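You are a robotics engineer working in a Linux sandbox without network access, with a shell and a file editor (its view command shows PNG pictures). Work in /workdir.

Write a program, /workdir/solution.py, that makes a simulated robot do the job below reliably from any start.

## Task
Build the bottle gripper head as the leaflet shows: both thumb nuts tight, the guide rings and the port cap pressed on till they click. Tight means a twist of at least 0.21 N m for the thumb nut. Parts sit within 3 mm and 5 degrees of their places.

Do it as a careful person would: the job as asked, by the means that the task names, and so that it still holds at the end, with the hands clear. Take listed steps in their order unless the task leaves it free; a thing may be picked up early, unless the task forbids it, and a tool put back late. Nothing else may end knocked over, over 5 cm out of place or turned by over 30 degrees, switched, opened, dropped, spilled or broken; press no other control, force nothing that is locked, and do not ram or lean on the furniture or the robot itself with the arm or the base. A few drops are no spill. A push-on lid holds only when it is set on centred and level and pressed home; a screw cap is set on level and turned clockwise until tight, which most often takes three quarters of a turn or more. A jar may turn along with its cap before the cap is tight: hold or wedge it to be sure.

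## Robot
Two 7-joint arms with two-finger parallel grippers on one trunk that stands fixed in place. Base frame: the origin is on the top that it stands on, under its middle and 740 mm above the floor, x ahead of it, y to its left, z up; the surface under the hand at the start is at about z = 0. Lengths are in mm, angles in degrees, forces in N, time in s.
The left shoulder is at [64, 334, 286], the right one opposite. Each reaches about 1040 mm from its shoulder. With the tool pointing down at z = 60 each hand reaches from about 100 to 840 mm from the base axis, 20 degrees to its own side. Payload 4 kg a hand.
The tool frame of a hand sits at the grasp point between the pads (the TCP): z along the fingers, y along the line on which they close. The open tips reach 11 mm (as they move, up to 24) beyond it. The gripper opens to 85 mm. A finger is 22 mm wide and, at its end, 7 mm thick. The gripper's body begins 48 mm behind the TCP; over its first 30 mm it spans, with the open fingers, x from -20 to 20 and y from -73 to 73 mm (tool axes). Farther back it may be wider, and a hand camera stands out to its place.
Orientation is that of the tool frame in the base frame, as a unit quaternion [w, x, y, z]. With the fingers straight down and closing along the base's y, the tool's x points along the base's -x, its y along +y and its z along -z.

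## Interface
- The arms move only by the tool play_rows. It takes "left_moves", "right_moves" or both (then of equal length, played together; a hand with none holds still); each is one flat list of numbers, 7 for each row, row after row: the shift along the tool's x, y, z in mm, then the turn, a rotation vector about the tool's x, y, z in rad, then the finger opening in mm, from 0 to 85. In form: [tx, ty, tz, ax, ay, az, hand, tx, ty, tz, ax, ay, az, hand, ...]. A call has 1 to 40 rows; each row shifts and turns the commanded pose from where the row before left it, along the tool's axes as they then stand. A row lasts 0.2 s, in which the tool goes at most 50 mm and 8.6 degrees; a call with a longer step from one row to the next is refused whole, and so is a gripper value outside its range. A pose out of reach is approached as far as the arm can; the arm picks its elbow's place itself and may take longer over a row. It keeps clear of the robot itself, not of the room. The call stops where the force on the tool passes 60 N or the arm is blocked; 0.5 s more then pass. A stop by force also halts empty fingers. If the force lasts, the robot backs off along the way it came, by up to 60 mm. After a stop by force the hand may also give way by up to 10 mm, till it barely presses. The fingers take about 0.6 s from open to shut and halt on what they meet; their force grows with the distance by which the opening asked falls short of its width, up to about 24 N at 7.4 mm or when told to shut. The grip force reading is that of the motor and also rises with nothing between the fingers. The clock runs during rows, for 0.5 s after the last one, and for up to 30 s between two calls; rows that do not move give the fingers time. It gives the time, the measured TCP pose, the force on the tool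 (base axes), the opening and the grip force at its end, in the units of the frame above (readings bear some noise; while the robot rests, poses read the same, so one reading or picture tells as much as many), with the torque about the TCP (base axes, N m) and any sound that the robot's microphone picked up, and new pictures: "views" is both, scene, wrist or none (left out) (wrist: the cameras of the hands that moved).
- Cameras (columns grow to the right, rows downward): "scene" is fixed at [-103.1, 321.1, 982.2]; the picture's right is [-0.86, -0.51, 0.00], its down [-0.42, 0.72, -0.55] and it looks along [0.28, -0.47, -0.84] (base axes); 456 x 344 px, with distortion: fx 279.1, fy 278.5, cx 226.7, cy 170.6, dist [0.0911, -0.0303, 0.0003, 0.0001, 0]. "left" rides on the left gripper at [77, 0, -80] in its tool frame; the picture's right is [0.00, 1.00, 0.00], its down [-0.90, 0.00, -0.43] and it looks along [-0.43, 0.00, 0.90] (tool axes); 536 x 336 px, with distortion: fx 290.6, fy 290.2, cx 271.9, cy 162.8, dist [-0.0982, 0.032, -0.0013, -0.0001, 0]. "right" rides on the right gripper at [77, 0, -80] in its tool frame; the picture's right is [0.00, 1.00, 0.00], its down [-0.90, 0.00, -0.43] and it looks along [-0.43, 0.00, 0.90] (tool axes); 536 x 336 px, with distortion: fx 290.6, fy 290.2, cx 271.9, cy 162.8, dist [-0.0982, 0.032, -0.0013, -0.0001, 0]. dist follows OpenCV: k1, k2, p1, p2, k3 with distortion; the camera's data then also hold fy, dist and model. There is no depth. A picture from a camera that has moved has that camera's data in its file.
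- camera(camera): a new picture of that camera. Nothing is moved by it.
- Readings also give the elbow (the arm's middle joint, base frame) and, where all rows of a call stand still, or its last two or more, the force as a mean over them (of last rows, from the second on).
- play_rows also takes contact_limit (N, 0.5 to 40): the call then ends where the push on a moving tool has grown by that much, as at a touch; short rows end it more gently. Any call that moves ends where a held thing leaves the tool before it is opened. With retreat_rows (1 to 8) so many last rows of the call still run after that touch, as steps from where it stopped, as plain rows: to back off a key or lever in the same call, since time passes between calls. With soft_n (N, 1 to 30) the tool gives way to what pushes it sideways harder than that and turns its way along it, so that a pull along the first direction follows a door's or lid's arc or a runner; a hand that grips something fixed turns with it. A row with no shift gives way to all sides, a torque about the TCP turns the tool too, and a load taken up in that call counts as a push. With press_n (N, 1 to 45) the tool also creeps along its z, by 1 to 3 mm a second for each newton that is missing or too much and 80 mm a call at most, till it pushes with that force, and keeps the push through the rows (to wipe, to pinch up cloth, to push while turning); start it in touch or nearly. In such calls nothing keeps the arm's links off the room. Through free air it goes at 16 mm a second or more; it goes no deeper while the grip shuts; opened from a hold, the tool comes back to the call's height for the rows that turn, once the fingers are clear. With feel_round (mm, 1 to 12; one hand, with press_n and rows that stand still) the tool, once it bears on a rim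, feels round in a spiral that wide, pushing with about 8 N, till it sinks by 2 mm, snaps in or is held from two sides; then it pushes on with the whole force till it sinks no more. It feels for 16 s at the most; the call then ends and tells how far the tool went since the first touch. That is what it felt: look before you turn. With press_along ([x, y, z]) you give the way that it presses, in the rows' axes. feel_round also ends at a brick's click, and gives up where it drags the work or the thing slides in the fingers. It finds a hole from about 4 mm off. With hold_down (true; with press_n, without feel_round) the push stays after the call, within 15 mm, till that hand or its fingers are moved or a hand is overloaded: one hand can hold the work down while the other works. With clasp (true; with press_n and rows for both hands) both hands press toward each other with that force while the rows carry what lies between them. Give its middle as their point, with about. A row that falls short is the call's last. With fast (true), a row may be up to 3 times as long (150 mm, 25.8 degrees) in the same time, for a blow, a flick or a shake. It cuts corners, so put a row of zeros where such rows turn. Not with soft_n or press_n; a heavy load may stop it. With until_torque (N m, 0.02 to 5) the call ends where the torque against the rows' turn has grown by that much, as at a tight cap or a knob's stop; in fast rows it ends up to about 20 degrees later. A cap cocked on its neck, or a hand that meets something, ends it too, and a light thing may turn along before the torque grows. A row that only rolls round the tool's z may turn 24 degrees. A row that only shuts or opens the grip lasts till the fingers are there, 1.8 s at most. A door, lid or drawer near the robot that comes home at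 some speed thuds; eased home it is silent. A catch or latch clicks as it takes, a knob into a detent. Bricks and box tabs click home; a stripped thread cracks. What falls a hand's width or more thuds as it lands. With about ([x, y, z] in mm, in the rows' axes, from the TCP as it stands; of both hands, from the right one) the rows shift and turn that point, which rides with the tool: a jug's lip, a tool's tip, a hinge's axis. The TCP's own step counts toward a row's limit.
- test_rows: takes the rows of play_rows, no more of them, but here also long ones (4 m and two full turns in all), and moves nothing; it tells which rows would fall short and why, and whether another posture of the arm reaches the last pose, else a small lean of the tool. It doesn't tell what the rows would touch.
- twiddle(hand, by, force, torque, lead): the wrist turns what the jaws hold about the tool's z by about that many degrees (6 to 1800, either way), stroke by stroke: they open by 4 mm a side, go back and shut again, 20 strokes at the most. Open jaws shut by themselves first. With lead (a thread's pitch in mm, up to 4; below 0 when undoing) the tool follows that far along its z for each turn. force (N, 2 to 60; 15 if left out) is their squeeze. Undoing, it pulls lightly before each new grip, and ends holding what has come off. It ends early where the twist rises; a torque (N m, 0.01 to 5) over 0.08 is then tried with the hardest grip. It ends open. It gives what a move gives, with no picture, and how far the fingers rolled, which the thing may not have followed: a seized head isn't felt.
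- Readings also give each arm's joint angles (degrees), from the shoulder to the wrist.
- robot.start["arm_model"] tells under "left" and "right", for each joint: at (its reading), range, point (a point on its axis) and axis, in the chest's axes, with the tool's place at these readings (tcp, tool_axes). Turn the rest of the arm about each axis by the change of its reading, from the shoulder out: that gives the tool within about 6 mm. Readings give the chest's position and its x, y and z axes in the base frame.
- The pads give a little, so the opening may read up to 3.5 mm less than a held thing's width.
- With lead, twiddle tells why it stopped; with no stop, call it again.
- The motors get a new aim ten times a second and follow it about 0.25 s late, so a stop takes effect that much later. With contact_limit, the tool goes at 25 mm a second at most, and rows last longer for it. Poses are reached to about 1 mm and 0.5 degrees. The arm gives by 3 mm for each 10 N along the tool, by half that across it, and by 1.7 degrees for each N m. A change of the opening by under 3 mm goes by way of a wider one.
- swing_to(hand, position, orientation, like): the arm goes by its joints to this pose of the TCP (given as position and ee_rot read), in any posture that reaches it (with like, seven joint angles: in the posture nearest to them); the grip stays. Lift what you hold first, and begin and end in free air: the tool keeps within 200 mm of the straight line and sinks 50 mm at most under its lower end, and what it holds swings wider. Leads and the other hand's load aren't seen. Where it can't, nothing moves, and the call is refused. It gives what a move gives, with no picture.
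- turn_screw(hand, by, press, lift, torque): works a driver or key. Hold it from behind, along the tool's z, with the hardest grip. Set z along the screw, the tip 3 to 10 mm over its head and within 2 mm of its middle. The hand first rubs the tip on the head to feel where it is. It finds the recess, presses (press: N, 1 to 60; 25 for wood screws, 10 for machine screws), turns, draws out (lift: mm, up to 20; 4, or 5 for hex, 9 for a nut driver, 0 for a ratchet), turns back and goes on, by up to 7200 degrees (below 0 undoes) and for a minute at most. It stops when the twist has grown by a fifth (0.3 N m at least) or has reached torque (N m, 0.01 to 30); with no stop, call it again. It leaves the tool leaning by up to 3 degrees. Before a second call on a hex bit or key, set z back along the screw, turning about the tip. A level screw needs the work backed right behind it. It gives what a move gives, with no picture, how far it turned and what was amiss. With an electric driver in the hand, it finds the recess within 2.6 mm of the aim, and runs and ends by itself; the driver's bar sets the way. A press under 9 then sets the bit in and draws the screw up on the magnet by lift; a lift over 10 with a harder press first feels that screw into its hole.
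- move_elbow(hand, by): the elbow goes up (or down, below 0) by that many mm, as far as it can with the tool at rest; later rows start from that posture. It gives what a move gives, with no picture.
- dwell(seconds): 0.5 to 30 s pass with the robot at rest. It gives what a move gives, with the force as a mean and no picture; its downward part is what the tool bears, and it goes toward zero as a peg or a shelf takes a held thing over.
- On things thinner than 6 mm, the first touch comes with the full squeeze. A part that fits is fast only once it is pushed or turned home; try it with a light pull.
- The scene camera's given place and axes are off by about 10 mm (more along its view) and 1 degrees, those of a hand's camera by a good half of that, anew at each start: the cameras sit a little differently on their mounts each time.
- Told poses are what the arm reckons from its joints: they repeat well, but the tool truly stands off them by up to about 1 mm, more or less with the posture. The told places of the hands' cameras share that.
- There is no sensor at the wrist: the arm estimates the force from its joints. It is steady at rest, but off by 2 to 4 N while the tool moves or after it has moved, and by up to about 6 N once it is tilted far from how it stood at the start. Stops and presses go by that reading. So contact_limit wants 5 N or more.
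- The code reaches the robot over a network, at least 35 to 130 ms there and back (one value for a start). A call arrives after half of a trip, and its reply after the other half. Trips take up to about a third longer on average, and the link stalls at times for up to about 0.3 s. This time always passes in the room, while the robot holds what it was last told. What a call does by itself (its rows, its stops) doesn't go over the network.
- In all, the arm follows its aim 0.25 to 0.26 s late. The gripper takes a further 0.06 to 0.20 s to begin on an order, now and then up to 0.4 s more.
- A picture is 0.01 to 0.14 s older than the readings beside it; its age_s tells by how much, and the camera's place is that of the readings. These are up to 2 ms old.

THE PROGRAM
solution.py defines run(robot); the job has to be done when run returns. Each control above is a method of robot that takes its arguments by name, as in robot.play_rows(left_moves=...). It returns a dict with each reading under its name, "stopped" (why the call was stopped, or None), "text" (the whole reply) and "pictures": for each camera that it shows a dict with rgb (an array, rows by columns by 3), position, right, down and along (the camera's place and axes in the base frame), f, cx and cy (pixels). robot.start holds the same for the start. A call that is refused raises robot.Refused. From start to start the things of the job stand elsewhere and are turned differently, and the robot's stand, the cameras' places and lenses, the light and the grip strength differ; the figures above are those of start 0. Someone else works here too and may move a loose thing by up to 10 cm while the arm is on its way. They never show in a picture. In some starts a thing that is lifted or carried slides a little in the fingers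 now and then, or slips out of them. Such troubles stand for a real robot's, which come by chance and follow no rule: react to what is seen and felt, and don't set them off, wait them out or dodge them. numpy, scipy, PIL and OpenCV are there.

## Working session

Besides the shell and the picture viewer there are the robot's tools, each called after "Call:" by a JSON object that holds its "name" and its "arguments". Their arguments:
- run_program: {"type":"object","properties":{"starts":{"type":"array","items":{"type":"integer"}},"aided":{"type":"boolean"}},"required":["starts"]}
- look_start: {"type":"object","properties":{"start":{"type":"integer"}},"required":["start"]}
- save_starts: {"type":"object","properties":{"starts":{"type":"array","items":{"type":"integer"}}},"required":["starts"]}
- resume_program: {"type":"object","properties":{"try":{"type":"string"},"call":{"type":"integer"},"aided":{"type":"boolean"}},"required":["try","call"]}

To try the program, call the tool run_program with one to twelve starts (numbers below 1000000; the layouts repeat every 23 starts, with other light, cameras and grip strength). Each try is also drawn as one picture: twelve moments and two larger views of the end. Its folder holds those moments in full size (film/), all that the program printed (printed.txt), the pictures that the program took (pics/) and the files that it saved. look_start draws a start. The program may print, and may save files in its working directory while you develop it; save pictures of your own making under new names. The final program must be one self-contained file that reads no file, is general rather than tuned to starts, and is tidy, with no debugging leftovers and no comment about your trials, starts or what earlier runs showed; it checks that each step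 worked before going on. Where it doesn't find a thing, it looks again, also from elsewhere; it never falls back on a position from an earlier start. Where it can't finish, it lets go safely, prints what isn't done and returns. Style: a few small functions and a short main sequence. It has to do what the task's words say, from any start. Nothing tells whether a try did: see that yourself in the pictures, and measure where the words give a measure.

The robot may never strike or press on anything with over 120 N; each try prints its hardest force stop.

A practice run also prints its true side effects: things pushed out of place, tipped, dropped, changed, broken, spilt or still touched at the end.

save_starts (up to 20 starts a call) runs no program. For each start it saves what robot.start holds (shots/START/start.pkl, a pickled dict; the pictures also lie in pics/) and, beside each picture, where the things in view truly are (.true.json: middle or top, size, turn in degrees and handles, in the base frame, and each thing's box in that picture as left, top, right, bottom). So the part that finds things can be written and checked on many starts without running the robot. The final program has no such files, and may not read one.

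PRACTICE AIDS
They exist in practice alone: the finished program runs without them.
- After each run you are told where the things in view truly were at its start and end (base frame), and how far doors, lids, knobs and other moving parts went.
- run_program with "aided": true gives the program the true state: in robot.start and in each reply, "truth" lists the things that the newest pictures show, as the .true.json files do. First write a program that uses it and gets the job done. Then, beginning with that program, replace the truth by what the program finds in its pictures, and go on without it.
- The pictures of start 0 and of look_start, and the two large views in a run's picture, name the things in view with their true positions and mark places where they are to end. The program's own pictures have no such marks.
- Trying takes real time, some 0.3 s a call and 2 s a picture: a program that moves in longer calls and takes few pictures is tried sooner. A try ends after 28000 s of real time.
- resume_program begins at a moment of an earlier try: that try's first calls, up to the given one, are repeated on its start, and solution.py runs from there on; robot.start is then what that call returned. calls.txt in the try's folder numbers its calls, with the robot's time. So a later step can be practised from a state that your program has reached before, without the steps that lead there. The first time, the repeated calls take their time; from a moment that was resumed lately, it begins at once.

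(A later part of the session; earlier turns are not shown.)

View /workdir/view/a.png

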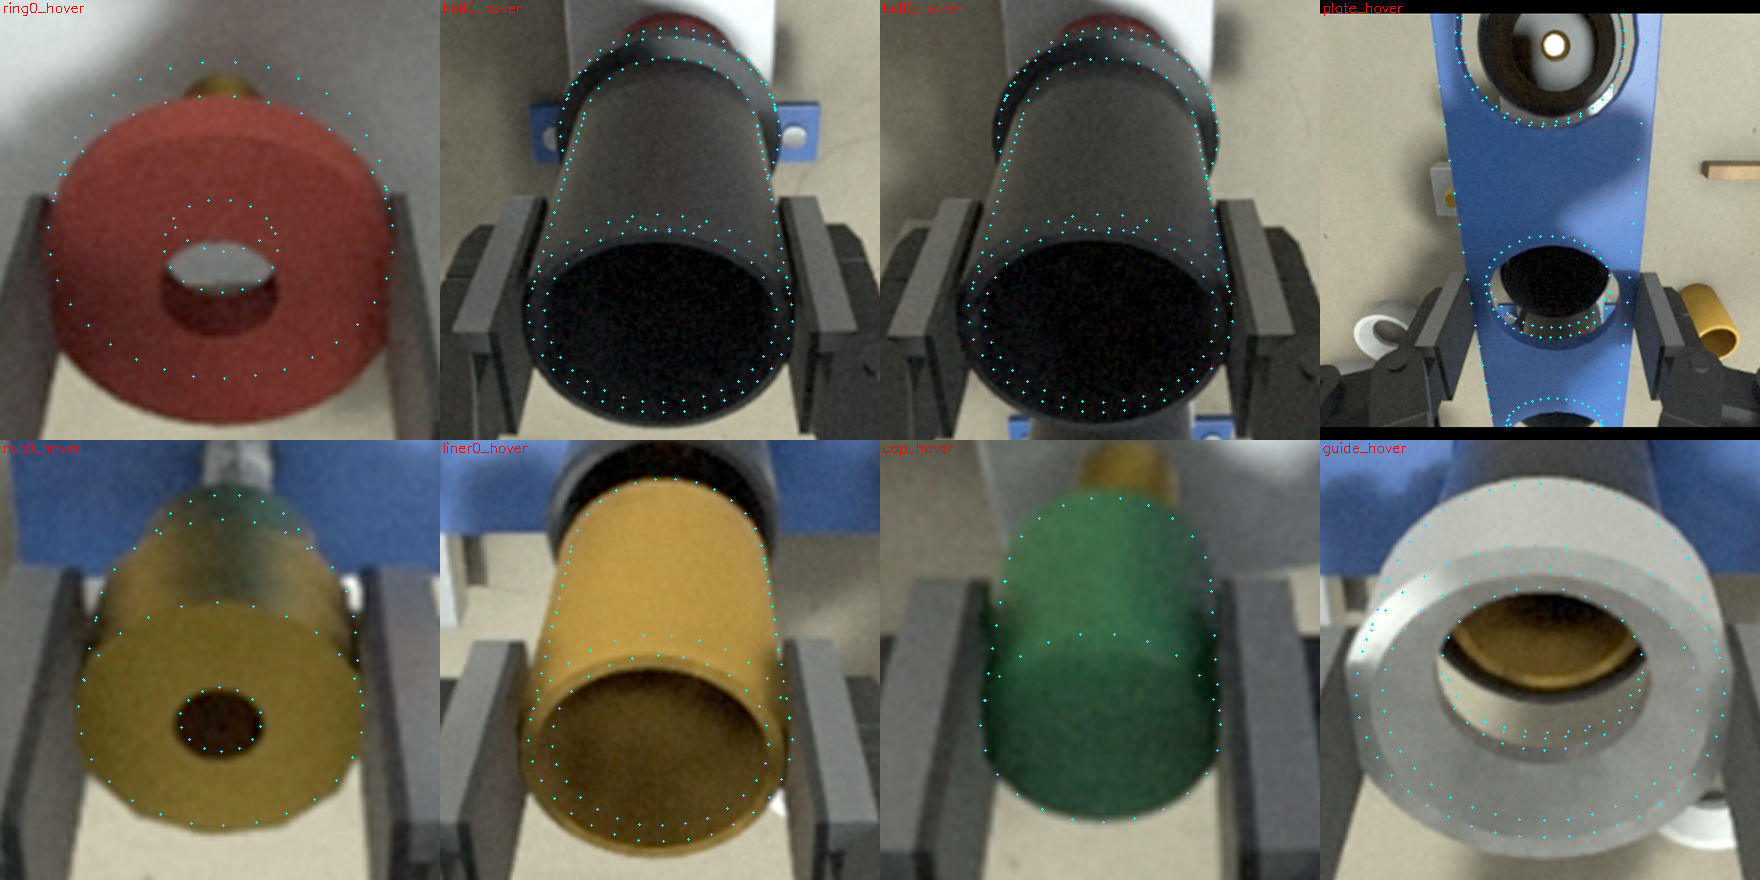

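```bash
cd /workdir; wc -l dev/p[0-9]_*.py dev/vlib.py dev/mlib.py dev/xlib.py; cat dev/p0_head.py dev/p1_shapes.py
```

```text
   21 dev/p0_head.py
  111 dev/p1_shapes.py
  136 dev/p2_vision.py
   60 dev/p3_find.py
  121 dev/p4_detect.py
   36 dev/vlib.py
   71 dev/mlib.py
   26 dev/xlib.py
  582 total
import copy
import itertools

import cv2
import numpy as np
from scipy.optimize import least_squares
from scipy.spatial.transform import Rotation

UP = np.array([0.0, 0.0, 1.0])


def unit(v):
    return v / (np.linalg.norm(v, axis=-1, keepdims=True) + 1e-9)


def turn(axes, angles):
    return Rotation.from_euler(axes, angles, degrees=True).as_matrix()


def wrap(angle):
    return (angle + 180.0) % 360.0 - 180.0


# ---------------------------------------------------------------- shapes (mm)

class Shape:
    """Boxes, solids of revolution about z, and extra edge lines, in a thing's own frame."""

    def __init__(self, lathes=(), boxes=(), lines=()):
        self.lathes = [(np.array(profile, float), np.array([x, y, 0.0])) for profile, x, y in lathes]
        self.boxes = [np.array(box, float) for box in boxes]
        self.lines = [np.array(line, float) for line in lines]
        for low, high in self.boxes:
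            corners = np.array([np.where(pick, high, low) for pick in np.ndindex(2, 2, 2)])
            self.lines += [corners[[i, i + bit]] for i in range(8) for bit in (1, 2, 4) if not i & bit]

    def contains(self, points):
        """Where two solids overlap, one is a hole in the other."""
        inside = np.zeros(points.shape[:-1], bool)
        for low, high in self.boxes:
            inside ^= np.all((points > low + 0.1) & (points < high - 0.1), -1)
        for profile, at in self.lathes:
            r, z = np.hypot(points[..., 0] - at[0], points[..., 1] - at[1]), points[..., 2]
            for (r0, z0), (r1, z1) in zip(profile, np.roll(profile, 1, 0)):
                if z0 != z1:
                    inside ^= ((z0 > z) != (z1 > z)) & (r < r0 + (z - z0) * (r1 - r0) / (z1 - z0) - 0.15)
        return inside

    def distance(self, points):
        """Distance to the outside of the shape, hollows filled; below zero within."""
        gaps = [np.abs(points - box.mean(0)) - (box[1] - box[0]) / 2 for box in self.boxes]
        for profile, at in self.lathes:
            r, z = np.hypot(points[..., 0] - at[0], points[..., 1] - at[1]), points[..., 2]
            gaps += [np.stack([r - max(r0, r1), np.abs(z - (z0 + z1) / 2) - (z1 - z0) / 2], -1)
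                     for (r0, z0), (r1, z1) in zip(profile, profile[1:]) if z1 > z0]
        return np.min([np.linalg.norm(np.maximum(g, 0), axis=-1) + np.minimum(g.max(-1), 0) for g in gaps], 0)

    def edges(self, eye):
        """Points on the edges and outlines that show from `eye`, and the edges' directions there."""
        points, along, lines = [], [], list(self.lines)
        for profile, at in self.lathes:
            for r, z in profile[profile[:, 0] > 0]:
                a = np.linspace(0, 2 * np.pi, int(10 + 1.2 * r), endpoint=False)
                points.append(at + np.c_[r * np.cos(a), r * np.sin(a), np.full_like(a, z)])
                along.append(np.c_[-np.sin(a), np.cos(a), 0 * a])
            x, y, _ = eye - at
            for (r, z0), (r1, z1) in zip(profile, profile[1:]):
                if z1 > z0 and abs(r - r1) < 1.5 and r < np.hypot(x, y):
                    for a in np.arctan2(y, x) + np.array([1, -1]) * np.arccos(r / np.hypot(x, y)):
                        lines.append(at + [[q * np.cos(a), q * np.sin(a), z] for q, z in ((r, z0), (r1, z1))])
        for a, b in lines:
            count = int(np.clip(np.linalg.norm(b - a) / 4, 2, 30))
            points.append(np.linspace(a, b, 2 * count + 1)[1::2])
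            along.append(np.tile(unit(b - a), (count, 1)))
        points, along = np.vstack(points), np.vstack(along)
        steps = np.r_[1:10:1.0, 10:60:2.5, 60:150:8.0][:, None, None]
        free = ~self.contains(points + steps * unit(eye - points)).any(0)
        return points[free], along[free]


def post(radius, low, high, x=0.0, y=0.0):
    return [(0, low), (radius, low), (radius, high), (0, high)], x, y


class Kind:
    """A sort of round part: its colour and profile, and how wide and high up it is gripped."""

    def __init__(self, name, colour, profile, width, grip_height, coloured_from=0):
        self.name, self.colour, self.width, self.grip_height = name, colour, width, grip_height
        self.coloured_from = coloured_from
        self.shape = Shape([(profile, 0, 0)])
        self.radius, self.height = np.max(profile, 0)


RING = Kind('buffer ring', 'red', [(6.5, 0), (19.6, 0), (19.6, 8), (6.5, 8)], 39, 1.5)
BELL = Kind('gripper bell', 'black',
            [(6.5, 0), (27.5, 0), (27.5, 6), (22.2, 6), (22.2, 70), (19.5, 70), (19.5, 18), (6.5, 18)], 44, 42)
NUT = Kind('thumb nut', 'amber', [(4, 0), (9.5, 0), (9.5, 13), (14, 13), (14, 28), (4, 28)], 28, 15)
LINER = Kind('rubber liner', 'amber', [(15, 0), (18.2, 0), (18.2, 51), (15, 51)], 37, 37)
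CAP = Kind('port cap', 'green', [(0, 0), (11, 0), (11, 24), (0, 24)], 22, 10)
GUIDE = Kind('guide ring', 'white',
             [(22.3, 0), (27.2, 0), (27.2, 20), (23.3, 20), (15.7, 12), (15.7, 9), (22.3, 9)], 54, 7, 18)

NIPPLES, STUDS, PORT = (-82.5, 0.0, 82.5), (-147.0, 147.0), -62.0
MANIFOLD = Shape(
    [post(6, 45, 66.5, x) for x in NIPPLES] + [post(6, 34, 46, 0, PORT)]
    + [([(0, 45), (9, 45), (9, 59.5), (3.8, 59.5), (3.8, 77.3), (0, 77.3)], x, 0) for x in STUDS],
    [[(-166.8, -30, 21), (166.8, 30, 45)], [(-15.3, -77, 20), (15.3, -30, 34)]]
    + [[(x - 11.7, y, 0), (x + 11.7, y + 22, 4)] for x in (-125, 125) for y in (-54, 32)])
PLATE = Shape([post(23, 0.1, 5.9, x) for x in NIPPLES] + [post(4.5, 0.1, 5.9, x) for x in STUDS],
              [[(-165, -29, 0), (165, 29, 6)]])
LEAFLET_FACE = Shape(lines=[[(-210, 0, 1), (210, 0, 1)]] + [[(x, 0, 1), (x, 150, 260)] for x in (-210, 210)])
LEAFLET = Shape(boxes=[[(-212, 0.577 * z - 2, z), (212, 195, z + 18)] for z in range(0, 270, 18)])


class Thing:
    """A shape at a pose. `kind` is set for the round parts."""

    def __init__(self, shape, p, R=np.eye(3), kind=None):
        self.shape, self.p, self.R, self.kind = shape, np.array(p, float), R, kind

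    def world(self, points):
        return np.asarray(points, float) @ self.R.T + self.p

    def local(self, points):
        return (points - self.p) @ self.R

    def distance(self, points):
        return self.shape.distance(self.local(points))

    def at(self, p, R):
        return Thing(self.shape, p, R, self.kind)
```

```bash
cd /workdir; cat dev/p2_vision.py dev/p3_find.py
```

```text
# ---------------------------------------------------------------- seeing

COLOURS = {  # on logarithms of red/green, blue/green and green, each relative to the table
    'red': lambda r, b, g: (r > 0.45) & (b > -0.3),
    'green': lambda r, b, g: (r < -0.3) & (b < 0.05) & (g > -1.2),
    'blue': lambda r, b, g: (r < -0.15) & (b > 0.33) & (g > -1.4),
    'amber': lambda r, b, g: (r > 0) & (b < -0.42),
    'white': lambda r, b, g: (np.abs(r + 0.06) < 0.13) & (b < 0.25) & (g + 3 * b > 0.3) & (g > -0.2),
    'black': lambda r, b, g: (g - 3 * np.clip(b, 0, 0.12) < -0.85) & (r < 0.3) & (np.abs(b) < 0.35) | (g + r < -1.4),
    'table': lambda r, b, g: (np.abs(r) < 0.07) & (np.abs(b + 0.03) < 0.085) & (g > -0.9),
}


class Camera:
    """What is learnt about one hand camera: its mount's error and the table's colour in it."""

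    def __init__(self):
        self.shift, self.twist, self.tint = np.zeros(3), np.eye(3), np.full(3, 150.0)


class View:
    """One picture of a hand camera, with the hand's pose and opening."""

    def __init__(self, picture, camera, p, R, width):
        self.camera, self.rgb, self.hand, self.width = camera, picture['rgb'], Thing(None, p, R), width
        self.smooth = cv2.GaussianBlur(self.rgb.astype(np.float32), (0, 0), 0.7)
        self.K = np.array([[picture['f'], 0, picture['cx']], [0, picture['fy'], picture['cy']], [0, 0, 1]])
        self.dist = np.array(picture['dist'], float)
        axes = np.array([picture['right'], picture['down'], picture['along']]).T
        self.told = np.array(picture['position'], float), Rotation.from_matrix(axes).as_matrix()
        self.masks = {}

    @property
    def eye(self):
        return self.told[0] + self.told[1] @ self.camera.shift

    @property
    def axes(self):
        return self.told[1] @ self.camera.twist

    def project(self, points):
        q = (points - self.eye) @ self.axes
        x, y = (np.clip(q[..., i] / np.maximum(q[..., 2], 1e-3), -1.5, 1.5) for i in (0, 1))
        k1, k2, p1, p2, _ = self.dist
        r = x * x + y * y
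        gain = 1 + k1 * r + k2 * r * r
        bent = np.stack([x * gain + 2 * p1 * x * y + p2 * (r + 2 * x * x),
                         y * gain + 2 * p2 * x * y + p1 * (r + 2 * y * y)], -1)
        return bent * self.K.diagonal()[:2] + self.K[:2, 2]

    def rays(self, pixels):
        flat = cv2.undistortPoints(np.array(pixels, float).reshape(-1, 1, 2), self.K, self.dist)[:, 0]
        return unit(np.c_[flat, np.ones(len(flat))] @ self.axes.T)

    def mask(self, name):
        """The pixels of a colour, or ('open') those that the fingers and the border leave free."""
        if name not in self.masks and name == 'open':
            free = np.zeros(self.rgb.shape[:2], np.uint8)
            free[2:-2, 2:-2] = 1
            for part in finger_hulls(self.width):
                cv2.fillConvexPoly(free, cv2.convexHull(self.project(self.hand.world(part)).astype(np.int32)), 0)
            self.masks[name] = cv2.erode(free, np.ones((3, 3))) > 0
        elif name not in self.masks:
            r, g, b = np.log(self.smooth / self.camera.tint + 0.05).transpose(2, 0, 1)
            self.masks[name] = COLOURS[name](r - g, b - g, g) & self.mask('open')
        return self.masks[name]

    def read(self, name, pixels):
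        mask = self.mask(name)
        u, v = (np.clip(pixels[..., i] + 0.5, 0, mask.shape[1 - i] - 1).astype(int) for i in (0, 1))
        return mask[v, u]


def tip_reach(width):
    """How far the finger tips stand beyond the TCP at this opening."""
    return np.sqrt(57.15 ** 2 - (37.6 - (85 - width) / 2) ** 2) - 32.04


def finger_hulls(width):
    """Corner points (tool frame) of the convex pieces of the fingers that the hand's camera sees."""
    h, t = width / 2, tip_reach(width)
    pieces = [(11, [(h, t), (h + 7, t), (h + 14, t - 6), (h + 14, t - 38), (h, t - 38)]),
              (19, [(h + 2, t - 36), (h + 17, t - 34), (h + 35, t - 46), (h + 35, t - 60), (h - 6, t - 60)])]
    return [np.array([(x, side * y, z) for x in (-half, half) for y, z in outline])
            for half, outline in pieces for side in (-1, 1)]


def edge_strips(thing, view, reach, masked):
    """Across each visible edge point: the edge contrast every half pixel, and its motion per twist."""
    points, along = thing.shape.edges(thing.local(view.eye))
    points, along = thing.world(points), along @ thing.R.T
    pixels = view.project(points)
    keep = (points[:, 2] > 0.05) & (view.read('open', pixels) | (not masked))
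    points, along, pixels = points[keep], along[keep], pixels[keep]
    if len(points) < 4:
        return np.zeros((0, 4 * reach + 1)), np.zeros((0, 6))
    across = unit(view.project(points + 0.1 * along) - pixels)[:, ::-1] * [1, -1]
    slope = np.stack([np.sum((view.project(points + 0.1 * e) - pixels) * across, 1) / 0.1 for e in np.eye(3)], 1)
    grid = (pixels[:, None] + across[:, None] * np.arange(-reach - 0.5, reach + 0.6, 0.5)[:, None]).astype(np.float32)
    strip = cv2.remap(view.smooth, grid[..., 0], grid[..., 1], cv2.INTER_CUBIC, borderMode=cv2.BORDER_REPLICATE)
    contrast = np.linalg.norm(strip[:, 2:] - strip[:, :-2], axis=2) / np.sqrt(strip.mean((1, 2))[:, None] + 10)
    return contrast, np.c_[slope, np.radians(np.cross(points - thing.p, slope))]


def fit(thing, views, spread, masked=True):
    """Fits a thing's edges to the pictures. `spread` is the doubt in its three shifts (mm) and three turns
    (degrees), in its own axes. Returns the fitted thing and the share of its edges that were found."""
    spread, rng, total, share = np.array(spread, float), np.random.default_rng(0), np.zeros(6), 0.0
    for search, window in ((1, 1.5), (0.4, 1.5), (0, 1.5), (0, 1.0), (0, 0.8)):
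        reach = 16 if search else 4
        contrast, motion = map(np.vstack, zip(*[edge_strips(thing, view, reach, masked) for view in views]))
        if len(contrast) < 8:
            return thing, 0.0
        motion = motion @ np.kron(np.eye(2), thing.R) * spread
        left, mid, right = contrast[:, :-2], contrast[:, 1:-1], contrast[:, 2:]
        peaks = np.where((mid >= left) & (mid > right), np.clip((mid - 0.35) / 1.2, 0, 1), 0)
        offsets = np.arange(-reach + 0.5, reach, 0.5)
        step = np.zeros(6)
        if search:
            tries = np.vstack([step, search * rng.uniform(-1.5, 1.5, (80 * np.count_nonzero(spread) ** 2, 6))])
            wide = cv2.GaussianBlur(cv2.dilate(peaks, np.ones((1, 3))), (9, 1), 1 + search)
            index = np.clip(2 * (tries @ motion.T + reach) - 0.5, 0, len(offsets) - 1).astype(int)
            step = tries[wide[np.arange(len(wide)), index].sum(1).argmax()]
        best = (peaks * np.exp(-0.5 * ((offsets - (motion @ step)[:, None]) / window) ** 2)).argmax(1)
        a, b, c, strength = (m[np.arange(len(best)), best] for m in (left, mid, right, peaks))
        found = offsets[best] + 0.25 * (a - c) / np.minimum(a - 2 * b + c, -1e-6) * (strength > 0)
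        for _ in range(5):
            weight = strength / (1 + ((found - motion @ step) / (0.5 * window)) ** 2) ** 2
            step = np.linalg.solve(motion.T * weight @ motion + np.eye(6), motion.T * weight @ found - total)
        total += step
        share = np.mean(np.minimum(2 * strength, 1) * (np.abs(found - motion @ step) < 0.9))
        step *= spread
        thing = thing.at(thing.world(step[:3]), thing.R @ Rotation.from_rotvec(step[3:], degrees=True).as_matrix())
    return thing, share


def match_features(views):
    """Pairs of views with the pixels that show the same details."""
    sift, pairs = cv2.SIFT_create(contrastThreshold=0.008, enable_precise_upscale=True), []
    found = [sift.detectAndCompute(cv2.cvtColor(v.rgb, cv2.COLOR_RGB2GRAY), v.mask('open').astype(np.uint8))
             for v in views]
    for i, j in itertools.combinations(range(len(views)), 2):
        if min(len(found[i][0]), len(found[j][0])) > 5:
            good = [a for a, b in cv2.BFMatcher().knnMatch(found[i][1], found[j][1], 2) if a.distance < 0.75 * b.distance]
            if len(good) > 4:
                pairs.append((views[i], views[j], [found[i][0][m.queryIdx].pt for m in good],
                              [found[j][0][m.trainIdx].pt for m in good]))
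    return pairs


def triangulate(pairs):
    """Where the matched rays meet, and by how many pixels they miss each other."""
    points, misses = [np.zeros((0, 3))], [np.zeros(0)]
    for one, two, pixels_one, pixels_two in pairs:
        a, b, base = one.rays(pixels_one), two.rays(pixels_two), two.eye - one.eye
        na, nb, normal = np.cross(b, base), np.cross(a, base), np.cross(a, b)
        misses.append(one.K[0, 0] * np.sum(a * na, 1) / np.sqrt(np.sum(na ** 2 + nb ** 2, 1)))
        points.append(one.eye - a * (np.sum(na * normal, 1) / (np.sum(normal ** 2, 1) + 1e-9))[:, None])
    return np.vstack(points), np.concatenate(misses)


def calibrate(views):
    """Corrects a camera's mount: its place from the finger pads, its turn from the details that views share."""
    camera, mean = views[0].camera, copy.copy(views[0])
    mean.smooth = np.mean([view.smooth for view in views], 0)
    h, t = mean.width / 2, tip_reach(mean.width)
    lines = np.array([[(x, h + y, t - 36), (x, h + y, t - 7)] for x, y in ((11, 6.55), (11, 1.43), (-11, 0.05))]
                     + 3 * [[(x, h + 1.5, t - z), (x, h + 6, t - z)] for x, z in ((11, 37.45), (9.6, 1.65))])
    pads = mean.hand.at(mean.hand.p, mean.hand.R)
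    pads.shape = Shape(lines=np.vstack([lines, lines * [1, -1, 1]]))
    pivot, pairs = (pads.world([5, 0, -10]) - mean.told[0]) @ mean.told[1], match_features(views)

    def misses(degrees):
        seen = camera.twist.T @ (pivot - camera.shift)
        camera.twist = Rotation.from_rotvec(degrees, degrees=True).as_matrix()
        camera.shift = pivot - camera.twist @ seen
        return np.r_[triangulate(pairs)[1], 0.3 * degrees]

    degrees = np.zeros(3)
    for starts, scale in ((itertools.product((-8, 0, 8), (-8, 0, 8), (-14, 0, 14)), 3), ([(0, 0, 0)], 1), ([(0, 0, 0)], 0.5)):
        fits = [fit(pads.at(pads.p + mean.axes @ start, pads.R), [mean], [3, 3, 3, 0, 0, 0], False) for start in starts]
        camera.shift = camera.shift - (max(fits, key=lambda f: f[1])[0].p - pads.p) @ mean.told[1]
        degrees = least_squares(misses, degrees, loss='arctan', f_scale=2 * scale, diff_step=None).x
        misses(degrees)
    ground = np.mgrid[100:450:10, -350:350:10, 0:1].reshape(3, -1).T
    colours = []
    for view in views:
        pixels = view.project(ground)
        u, v = pixels[view.read('open', pixels)].astype(int).T
        colours.append(view.smooth[v, u])
        view.masks = {}
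    camera.tint = np.median(np.vstack(colours), 0)
    points, off = triangulate(pairs)
    return points[np.abs(off) < 1]
```

```bash
cd /workdir; cat dev/p4_detect.py dev/vlib.py dev/ed.py
```

```text
CELL = 4.0


def footprints(views, colour, heights, grid):
    """For each ground cell: the share of the views that show this colour at all these heights above it."""
    seen = hits = 0
    for view in views:
        pixels = [view.project(grid + z * UP) for z in heights]
        seen = seen + np.all([view.read('open', uv) for uv in pixels], 0)
        hits = hits + np.all([view.read(colour, uv) for uv in pixels], 0)
    return (hits / (seen + 0.3)).astype(np.float32)


def propose(views, pattern, yaws, count, middle=(400, 0), half=(620, 920)):
    """The best places for a pattern of (colour, heights, points, weights), as (score, position, rotation)."""
    x, y = (np.arange(m - h, m + h, CELL) for m, h in zip(middle, half))
    grid = np.stack(np.meshgrid(x, y, [0.0], indexing='ij'), -1)[:, :, 0]
    layers = [(footprints(views, colour, heights, grid), points, weights) for colour, heights, points, weights in pattern]
    scores = np.zeros((len(yaws), len(x), len(y)), np.float32)
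    for score, yaw in zip(scores, yaws):
        for layer, points, weights in layers:
            cells = np.round(np.array(points) @ turn('z', yaw)[:2, :2].T / CELL).astype(int)
            kernel = np.zeros(2 * np.abs(cells).max(0) + 1, np.float32)
            np.add.at(kernel, tuple((cells + np.abs(cells).max(0)).T), weights)
            score += cv2.filter2D(layer, -1, kernel, borderType=cv2.BORDER_CONSTANT)
    best = scores.max(0)
    peaks = np.argwhere((best >= cv2.dilate(best, np.ones((9, 9)))) & (best > 0.12))
    peaks = sorted(map(tuple, peaks), key=lambda cell: -best[cell])[:count]
    return [(best[i, j], grid[i, j], turn('z', yaws[scores[:, i, j].argmax()])) for i, j in peaks]


def circle(radius, count=24):
    a = np.linspace(0, 2 * np.pi, count, endpoint=False)
    return radius * np.c_[np.cos(a), np.sin(a)]


def find_manifold(views):
    feet = [(x + dx, y) for x in (-125, 125) for dx in (-8, 8) for y in (-48, -40, 40, 48)]
    pattern = [('amber', [50, 62], [(x, 0) for x in NIPPLES], 0.25), ('amber', [42], [(0, PORT)], 0.25),
               ('blue', [4], feet, 0.04), ('blue', [45], [(x, 0) for x in range(-160, 161, 20)], -0.06)]
    fits = []
    for _, p, R in propose(views, pattern, np.arange(0, 360, 3), 4):
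        for half_turn in (0, 180):
            fits.append(fit(Thing(MANIFOLD, p, R @ turn('z', half_turn)), views, [3, 3, 0, 0, 0, 1.5]))
    return max(fits, key=lambda f: f[1], default=(None, 0))


def find_plate(views, **region):
    solid = [(x, y) for x in (-160, -130, -115, -50, -33, 33, 50, 115, 130, 160) for y in (-20, 0, 20)]
    empty = [(x, 0) for x in (-178, *NIPPLES, 178)] + [(x, y) for x in (-125, -41, 41, 125) for y in (-42, 42)]
    pattern = [('blue', [15], solid + empty, [1 / len(solid)] * len(solid) + [-0.6 / len(empty)] * len(empty))]
    fits = []
    for _, p, R in propose(views, pattern, np.arange(0, 180, 3), 2, **region):
        for roll in (-15, 0, 15):
            rough, _ = fit(Thing(PLATE, p + 12 * UP, R @ turn('x', roll)), views, [3, 3, 3, 4, 2, 1.5])
            fits.append(fit(rough, views, [1.5, 1.5, 1.5, 3, 1, 0.5]))
    return max(fits, key=lambda f: f[1], default=(None, 0))


def outline(part, view):
    """The pixels within the coloured portion of a round part, and those in a band around it."""
    profile, inside = part.shape.lathes[0][0], np.zeros(view.rgb.shape[:2], np.uint8)
    for (r0, z0), (r1, z1) in zip(profile, profile[1:]):
        if z1 > z0:
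            rims = [np.c_[circle(r), np.full(24, max(z, part.kind.coloured_from))] for r, z in ((r0, z0), (r1, z1))]
            pixels = np.round(view.project(part.world(np.vstack(rims)))).astype(np.int32)
            cv2.fillConvexPoly(inside, cv2.convexHull(pixels), 1)
    band = cv2.dilate(inside, np.ones((11, 11))) > cv2.dilate(inside, np.ones((3, 3)))
    return (cv2.erode(inside, np.ones((3, 3))) > 0) & view.mask('open'), band & view.mask('open')


def likeness(part, view):
    """How well a view shows this part: by its colour, within and around, and by its edges. Below zero if the
    view shows the table there."""
    if not view.read('open', view.project(part.world([0, 0, part.kind.height / 2]))):
        return 0.0
    inside, band = outline(part, view)
    if inside.sum() < 20 or not band.any():
        return 0.0
    colour, table = view.mask(part.kind.colour), view.mask('table')
    if (table & ~colour)[inside].mean() > 0.8:
        return -0.5
    fill = min(colour[inside].mean() / 0.65, 1) - 0.7 * colour[band].mean() - max(0.3 - table[band].mean(), 0)
    return fill * fit(part, [view], [1, 1, 0, 0, 0, 0])[1] if fill > 0.3 else 0.0


def find_parts(views, kind, count, **region):
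    """Standing parts of a kind, as (likeness, part)."""
    r, heights = kind.width / 2, [max(0.25 * kind.height, kind.coloured_from), 0.9 * kind.height]
    points, found = np.vstack([circle(0.7 * r), circle(0.85 * r), circle(r + 7)]), []
    pattern = [(kind.colour, heights, points, np.repeat([1, 1, -1.8], 24) / 48)]
    for _, p, R in propose(views, pattern, [0], count, **region):
        spot = p + np.c_[points[:48], np.full(48, heights[1])]
        showing = [view for view in views if view.read(kind.colour, view.project(spot)).mean() > 0.3]
        if showing:
            part, _ = fit(Thing(kind.shape, p, R, kind), showing, [4, 4, 0, 0, 0, 0])
            marks = np.sort([0] + [likeness(part, view) for view in views])
            found.append((marks[-1] + 0.3 * marks[-2] + marks[marks < 0].sum(), part))
    return found


def find_leaflet(views, points):
    """The leaflet's stand, from points on its printed face, which leans back by 30 degrees."""
    points = points[(points[:, 2] > 25) & (points[:, 2] < 275) & (np.hypot(*points[:, :2].T) < 1000)]
    best, face = 12, None
    for yaw in range(0, 360) if len(points) > best else ():
        R = turn('z', yaw)
        along, back, z = (points @ R).T
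        back = back - z * np.tan(np.radians(30))
        near = np.abs(back - back[:, None]) < 6
        on = near[near.sum(1).argmax()]
        if on.sum() > best:
            best = on.sum()
            face = Thing(LEAFLET_FACE, R @ [np.median(along[on]), np.median(back[on]), 0], R)
    if face is None:
        return None
    fits = [fit(face.at(face.world([x, 0, 0]), face.R), views, [6, 3, 0, 0, 0, 1.5]) for x in range(-160, 161, 16)]
    face, _ = max(fits, key=lambda f: f[1])
    return Thing(LEAFLET, face.p, face.R)
"""dev helper: loads the program's pieces and stored views"""
import glob, pickle, json, time, sys, os
_src = ''.join(open(f).read() for f in sorted(glob.glob('/workdir/dev/p[0-9]_*.py')))
open('/tmp/_all.py', 'w').write(_src)
exec(compile(_src, '/tmp/_all.py', 'exec'))
np.set_printoptions(precision=2, suppress=True, linewidth=200)
TRUTH = json.load(open('/workdir/dev/truth.json'))
def load(f, cam):
    d = pickle.load(open(f, 'rb')); v = View(d['pic'], cam, d['p'], d['R'], d.get('width', 85.2)); v.name = f.split('/')[-1][:-4]; v.d = d; return v
def camera_from(x):
    c = Camera(); c.shift = np.array(x[:3]); c.twist = Rotation.from_rotvec(x[3:]).as_matrix(); return c
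def survey_views(k, cams=None):
    d = glob.glob(f'/workdir/runs/00[678]_start{k}')[0]; cams = cams or [Camera(), Camera()]
    return [[load(f'{d}/s{s}{i}.pkl', c) for i in range(8)] for s, c in zip('lr', cams)]
def overlay(things, v, cell=440, crop=True, gamma=.7, show_mask=None):
    uv = np.vstack([v.project(t.world(t.shape.edges(t.local(v.eye))[0])) for t in things])
    u = uv[(uv[:, 0] > 0) & (uv[:, 0] < 536) & (uv[:, 1] > 0) & (uv[:, 1] < 336)]
    if crop and len(u): c = (u.min(0) + u.max(0)) / 2; z = cell / ((u.max(0) - u.min(0)).max() + 24); size = (cell, cell)
    else: c = np.array([268, 168]); z = cell / 536; size = (cell, int(336 * z))
    A = np.array([[z, 0, size[0] / 2 - z * c[0]], [0, z, size[1] / 2 - z * c[1]]])
    im = (255 * (v.rgb / 255.) ** gamma).astype(np.uint8)
    if show_mask: im[~v.mask(show_mask), 0] //= 2
    im = cv2.warpAffine(im, A, size, flags=cv2.INTER_CUBIC)
    for p in u: cv2.circle(im, tuple(int(round(a)) for a in A @ [*p, 1]), 1, (0, 255, 255), -1)
    cv2.putText(im, getattr(v, 'name', ''), (2, 12), 0, .45, (255, 0, 0)); return im
def sheet(ims, cols, out='/workdir/view/a.png'):
    ims = list(ims)
    while len(ims) % cols: ims.append(np.zeros_like(ims[0]))
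    cv2.imwrite(out, np.vstack([np.hstack(ims[i:i + cols]) for i in range(0, len(ims), cols)])[:, :, ::-1])
KINDS={k.name:k for k in (RING,BELL,NUT,LINER,CAP,GUIDE)}
def stored(k):
    S=pickle.load(open('/workdir/dev/cams.pkl','rb')); cams=[]
    for s in 'lr':
        c=Camera(); c.shift,c.twist,c.tint,c.pts=S[k,s]; cams.append(c)
    return cams
def hpr(R): return Rotation.from_matrix(R).as_euler('ZYX',degrees=True)
def sub(f,a,b):
    f='/workdir/dev/'+f if '/' not in f else f
    s=open(f).read(); assert s.count(a)==1,(f,s.count(a),a); open(f,'w').write(s.replace(a,b))
def between(f,a,b,new):
    f='/workdir/dev/'+f if '/' not in f else f
    s=open(f).read(); i=s.index(a); j=s.index(b,i+1) if b else len(s); open(f,'w').write(s[:i]+new+s[j:])
```

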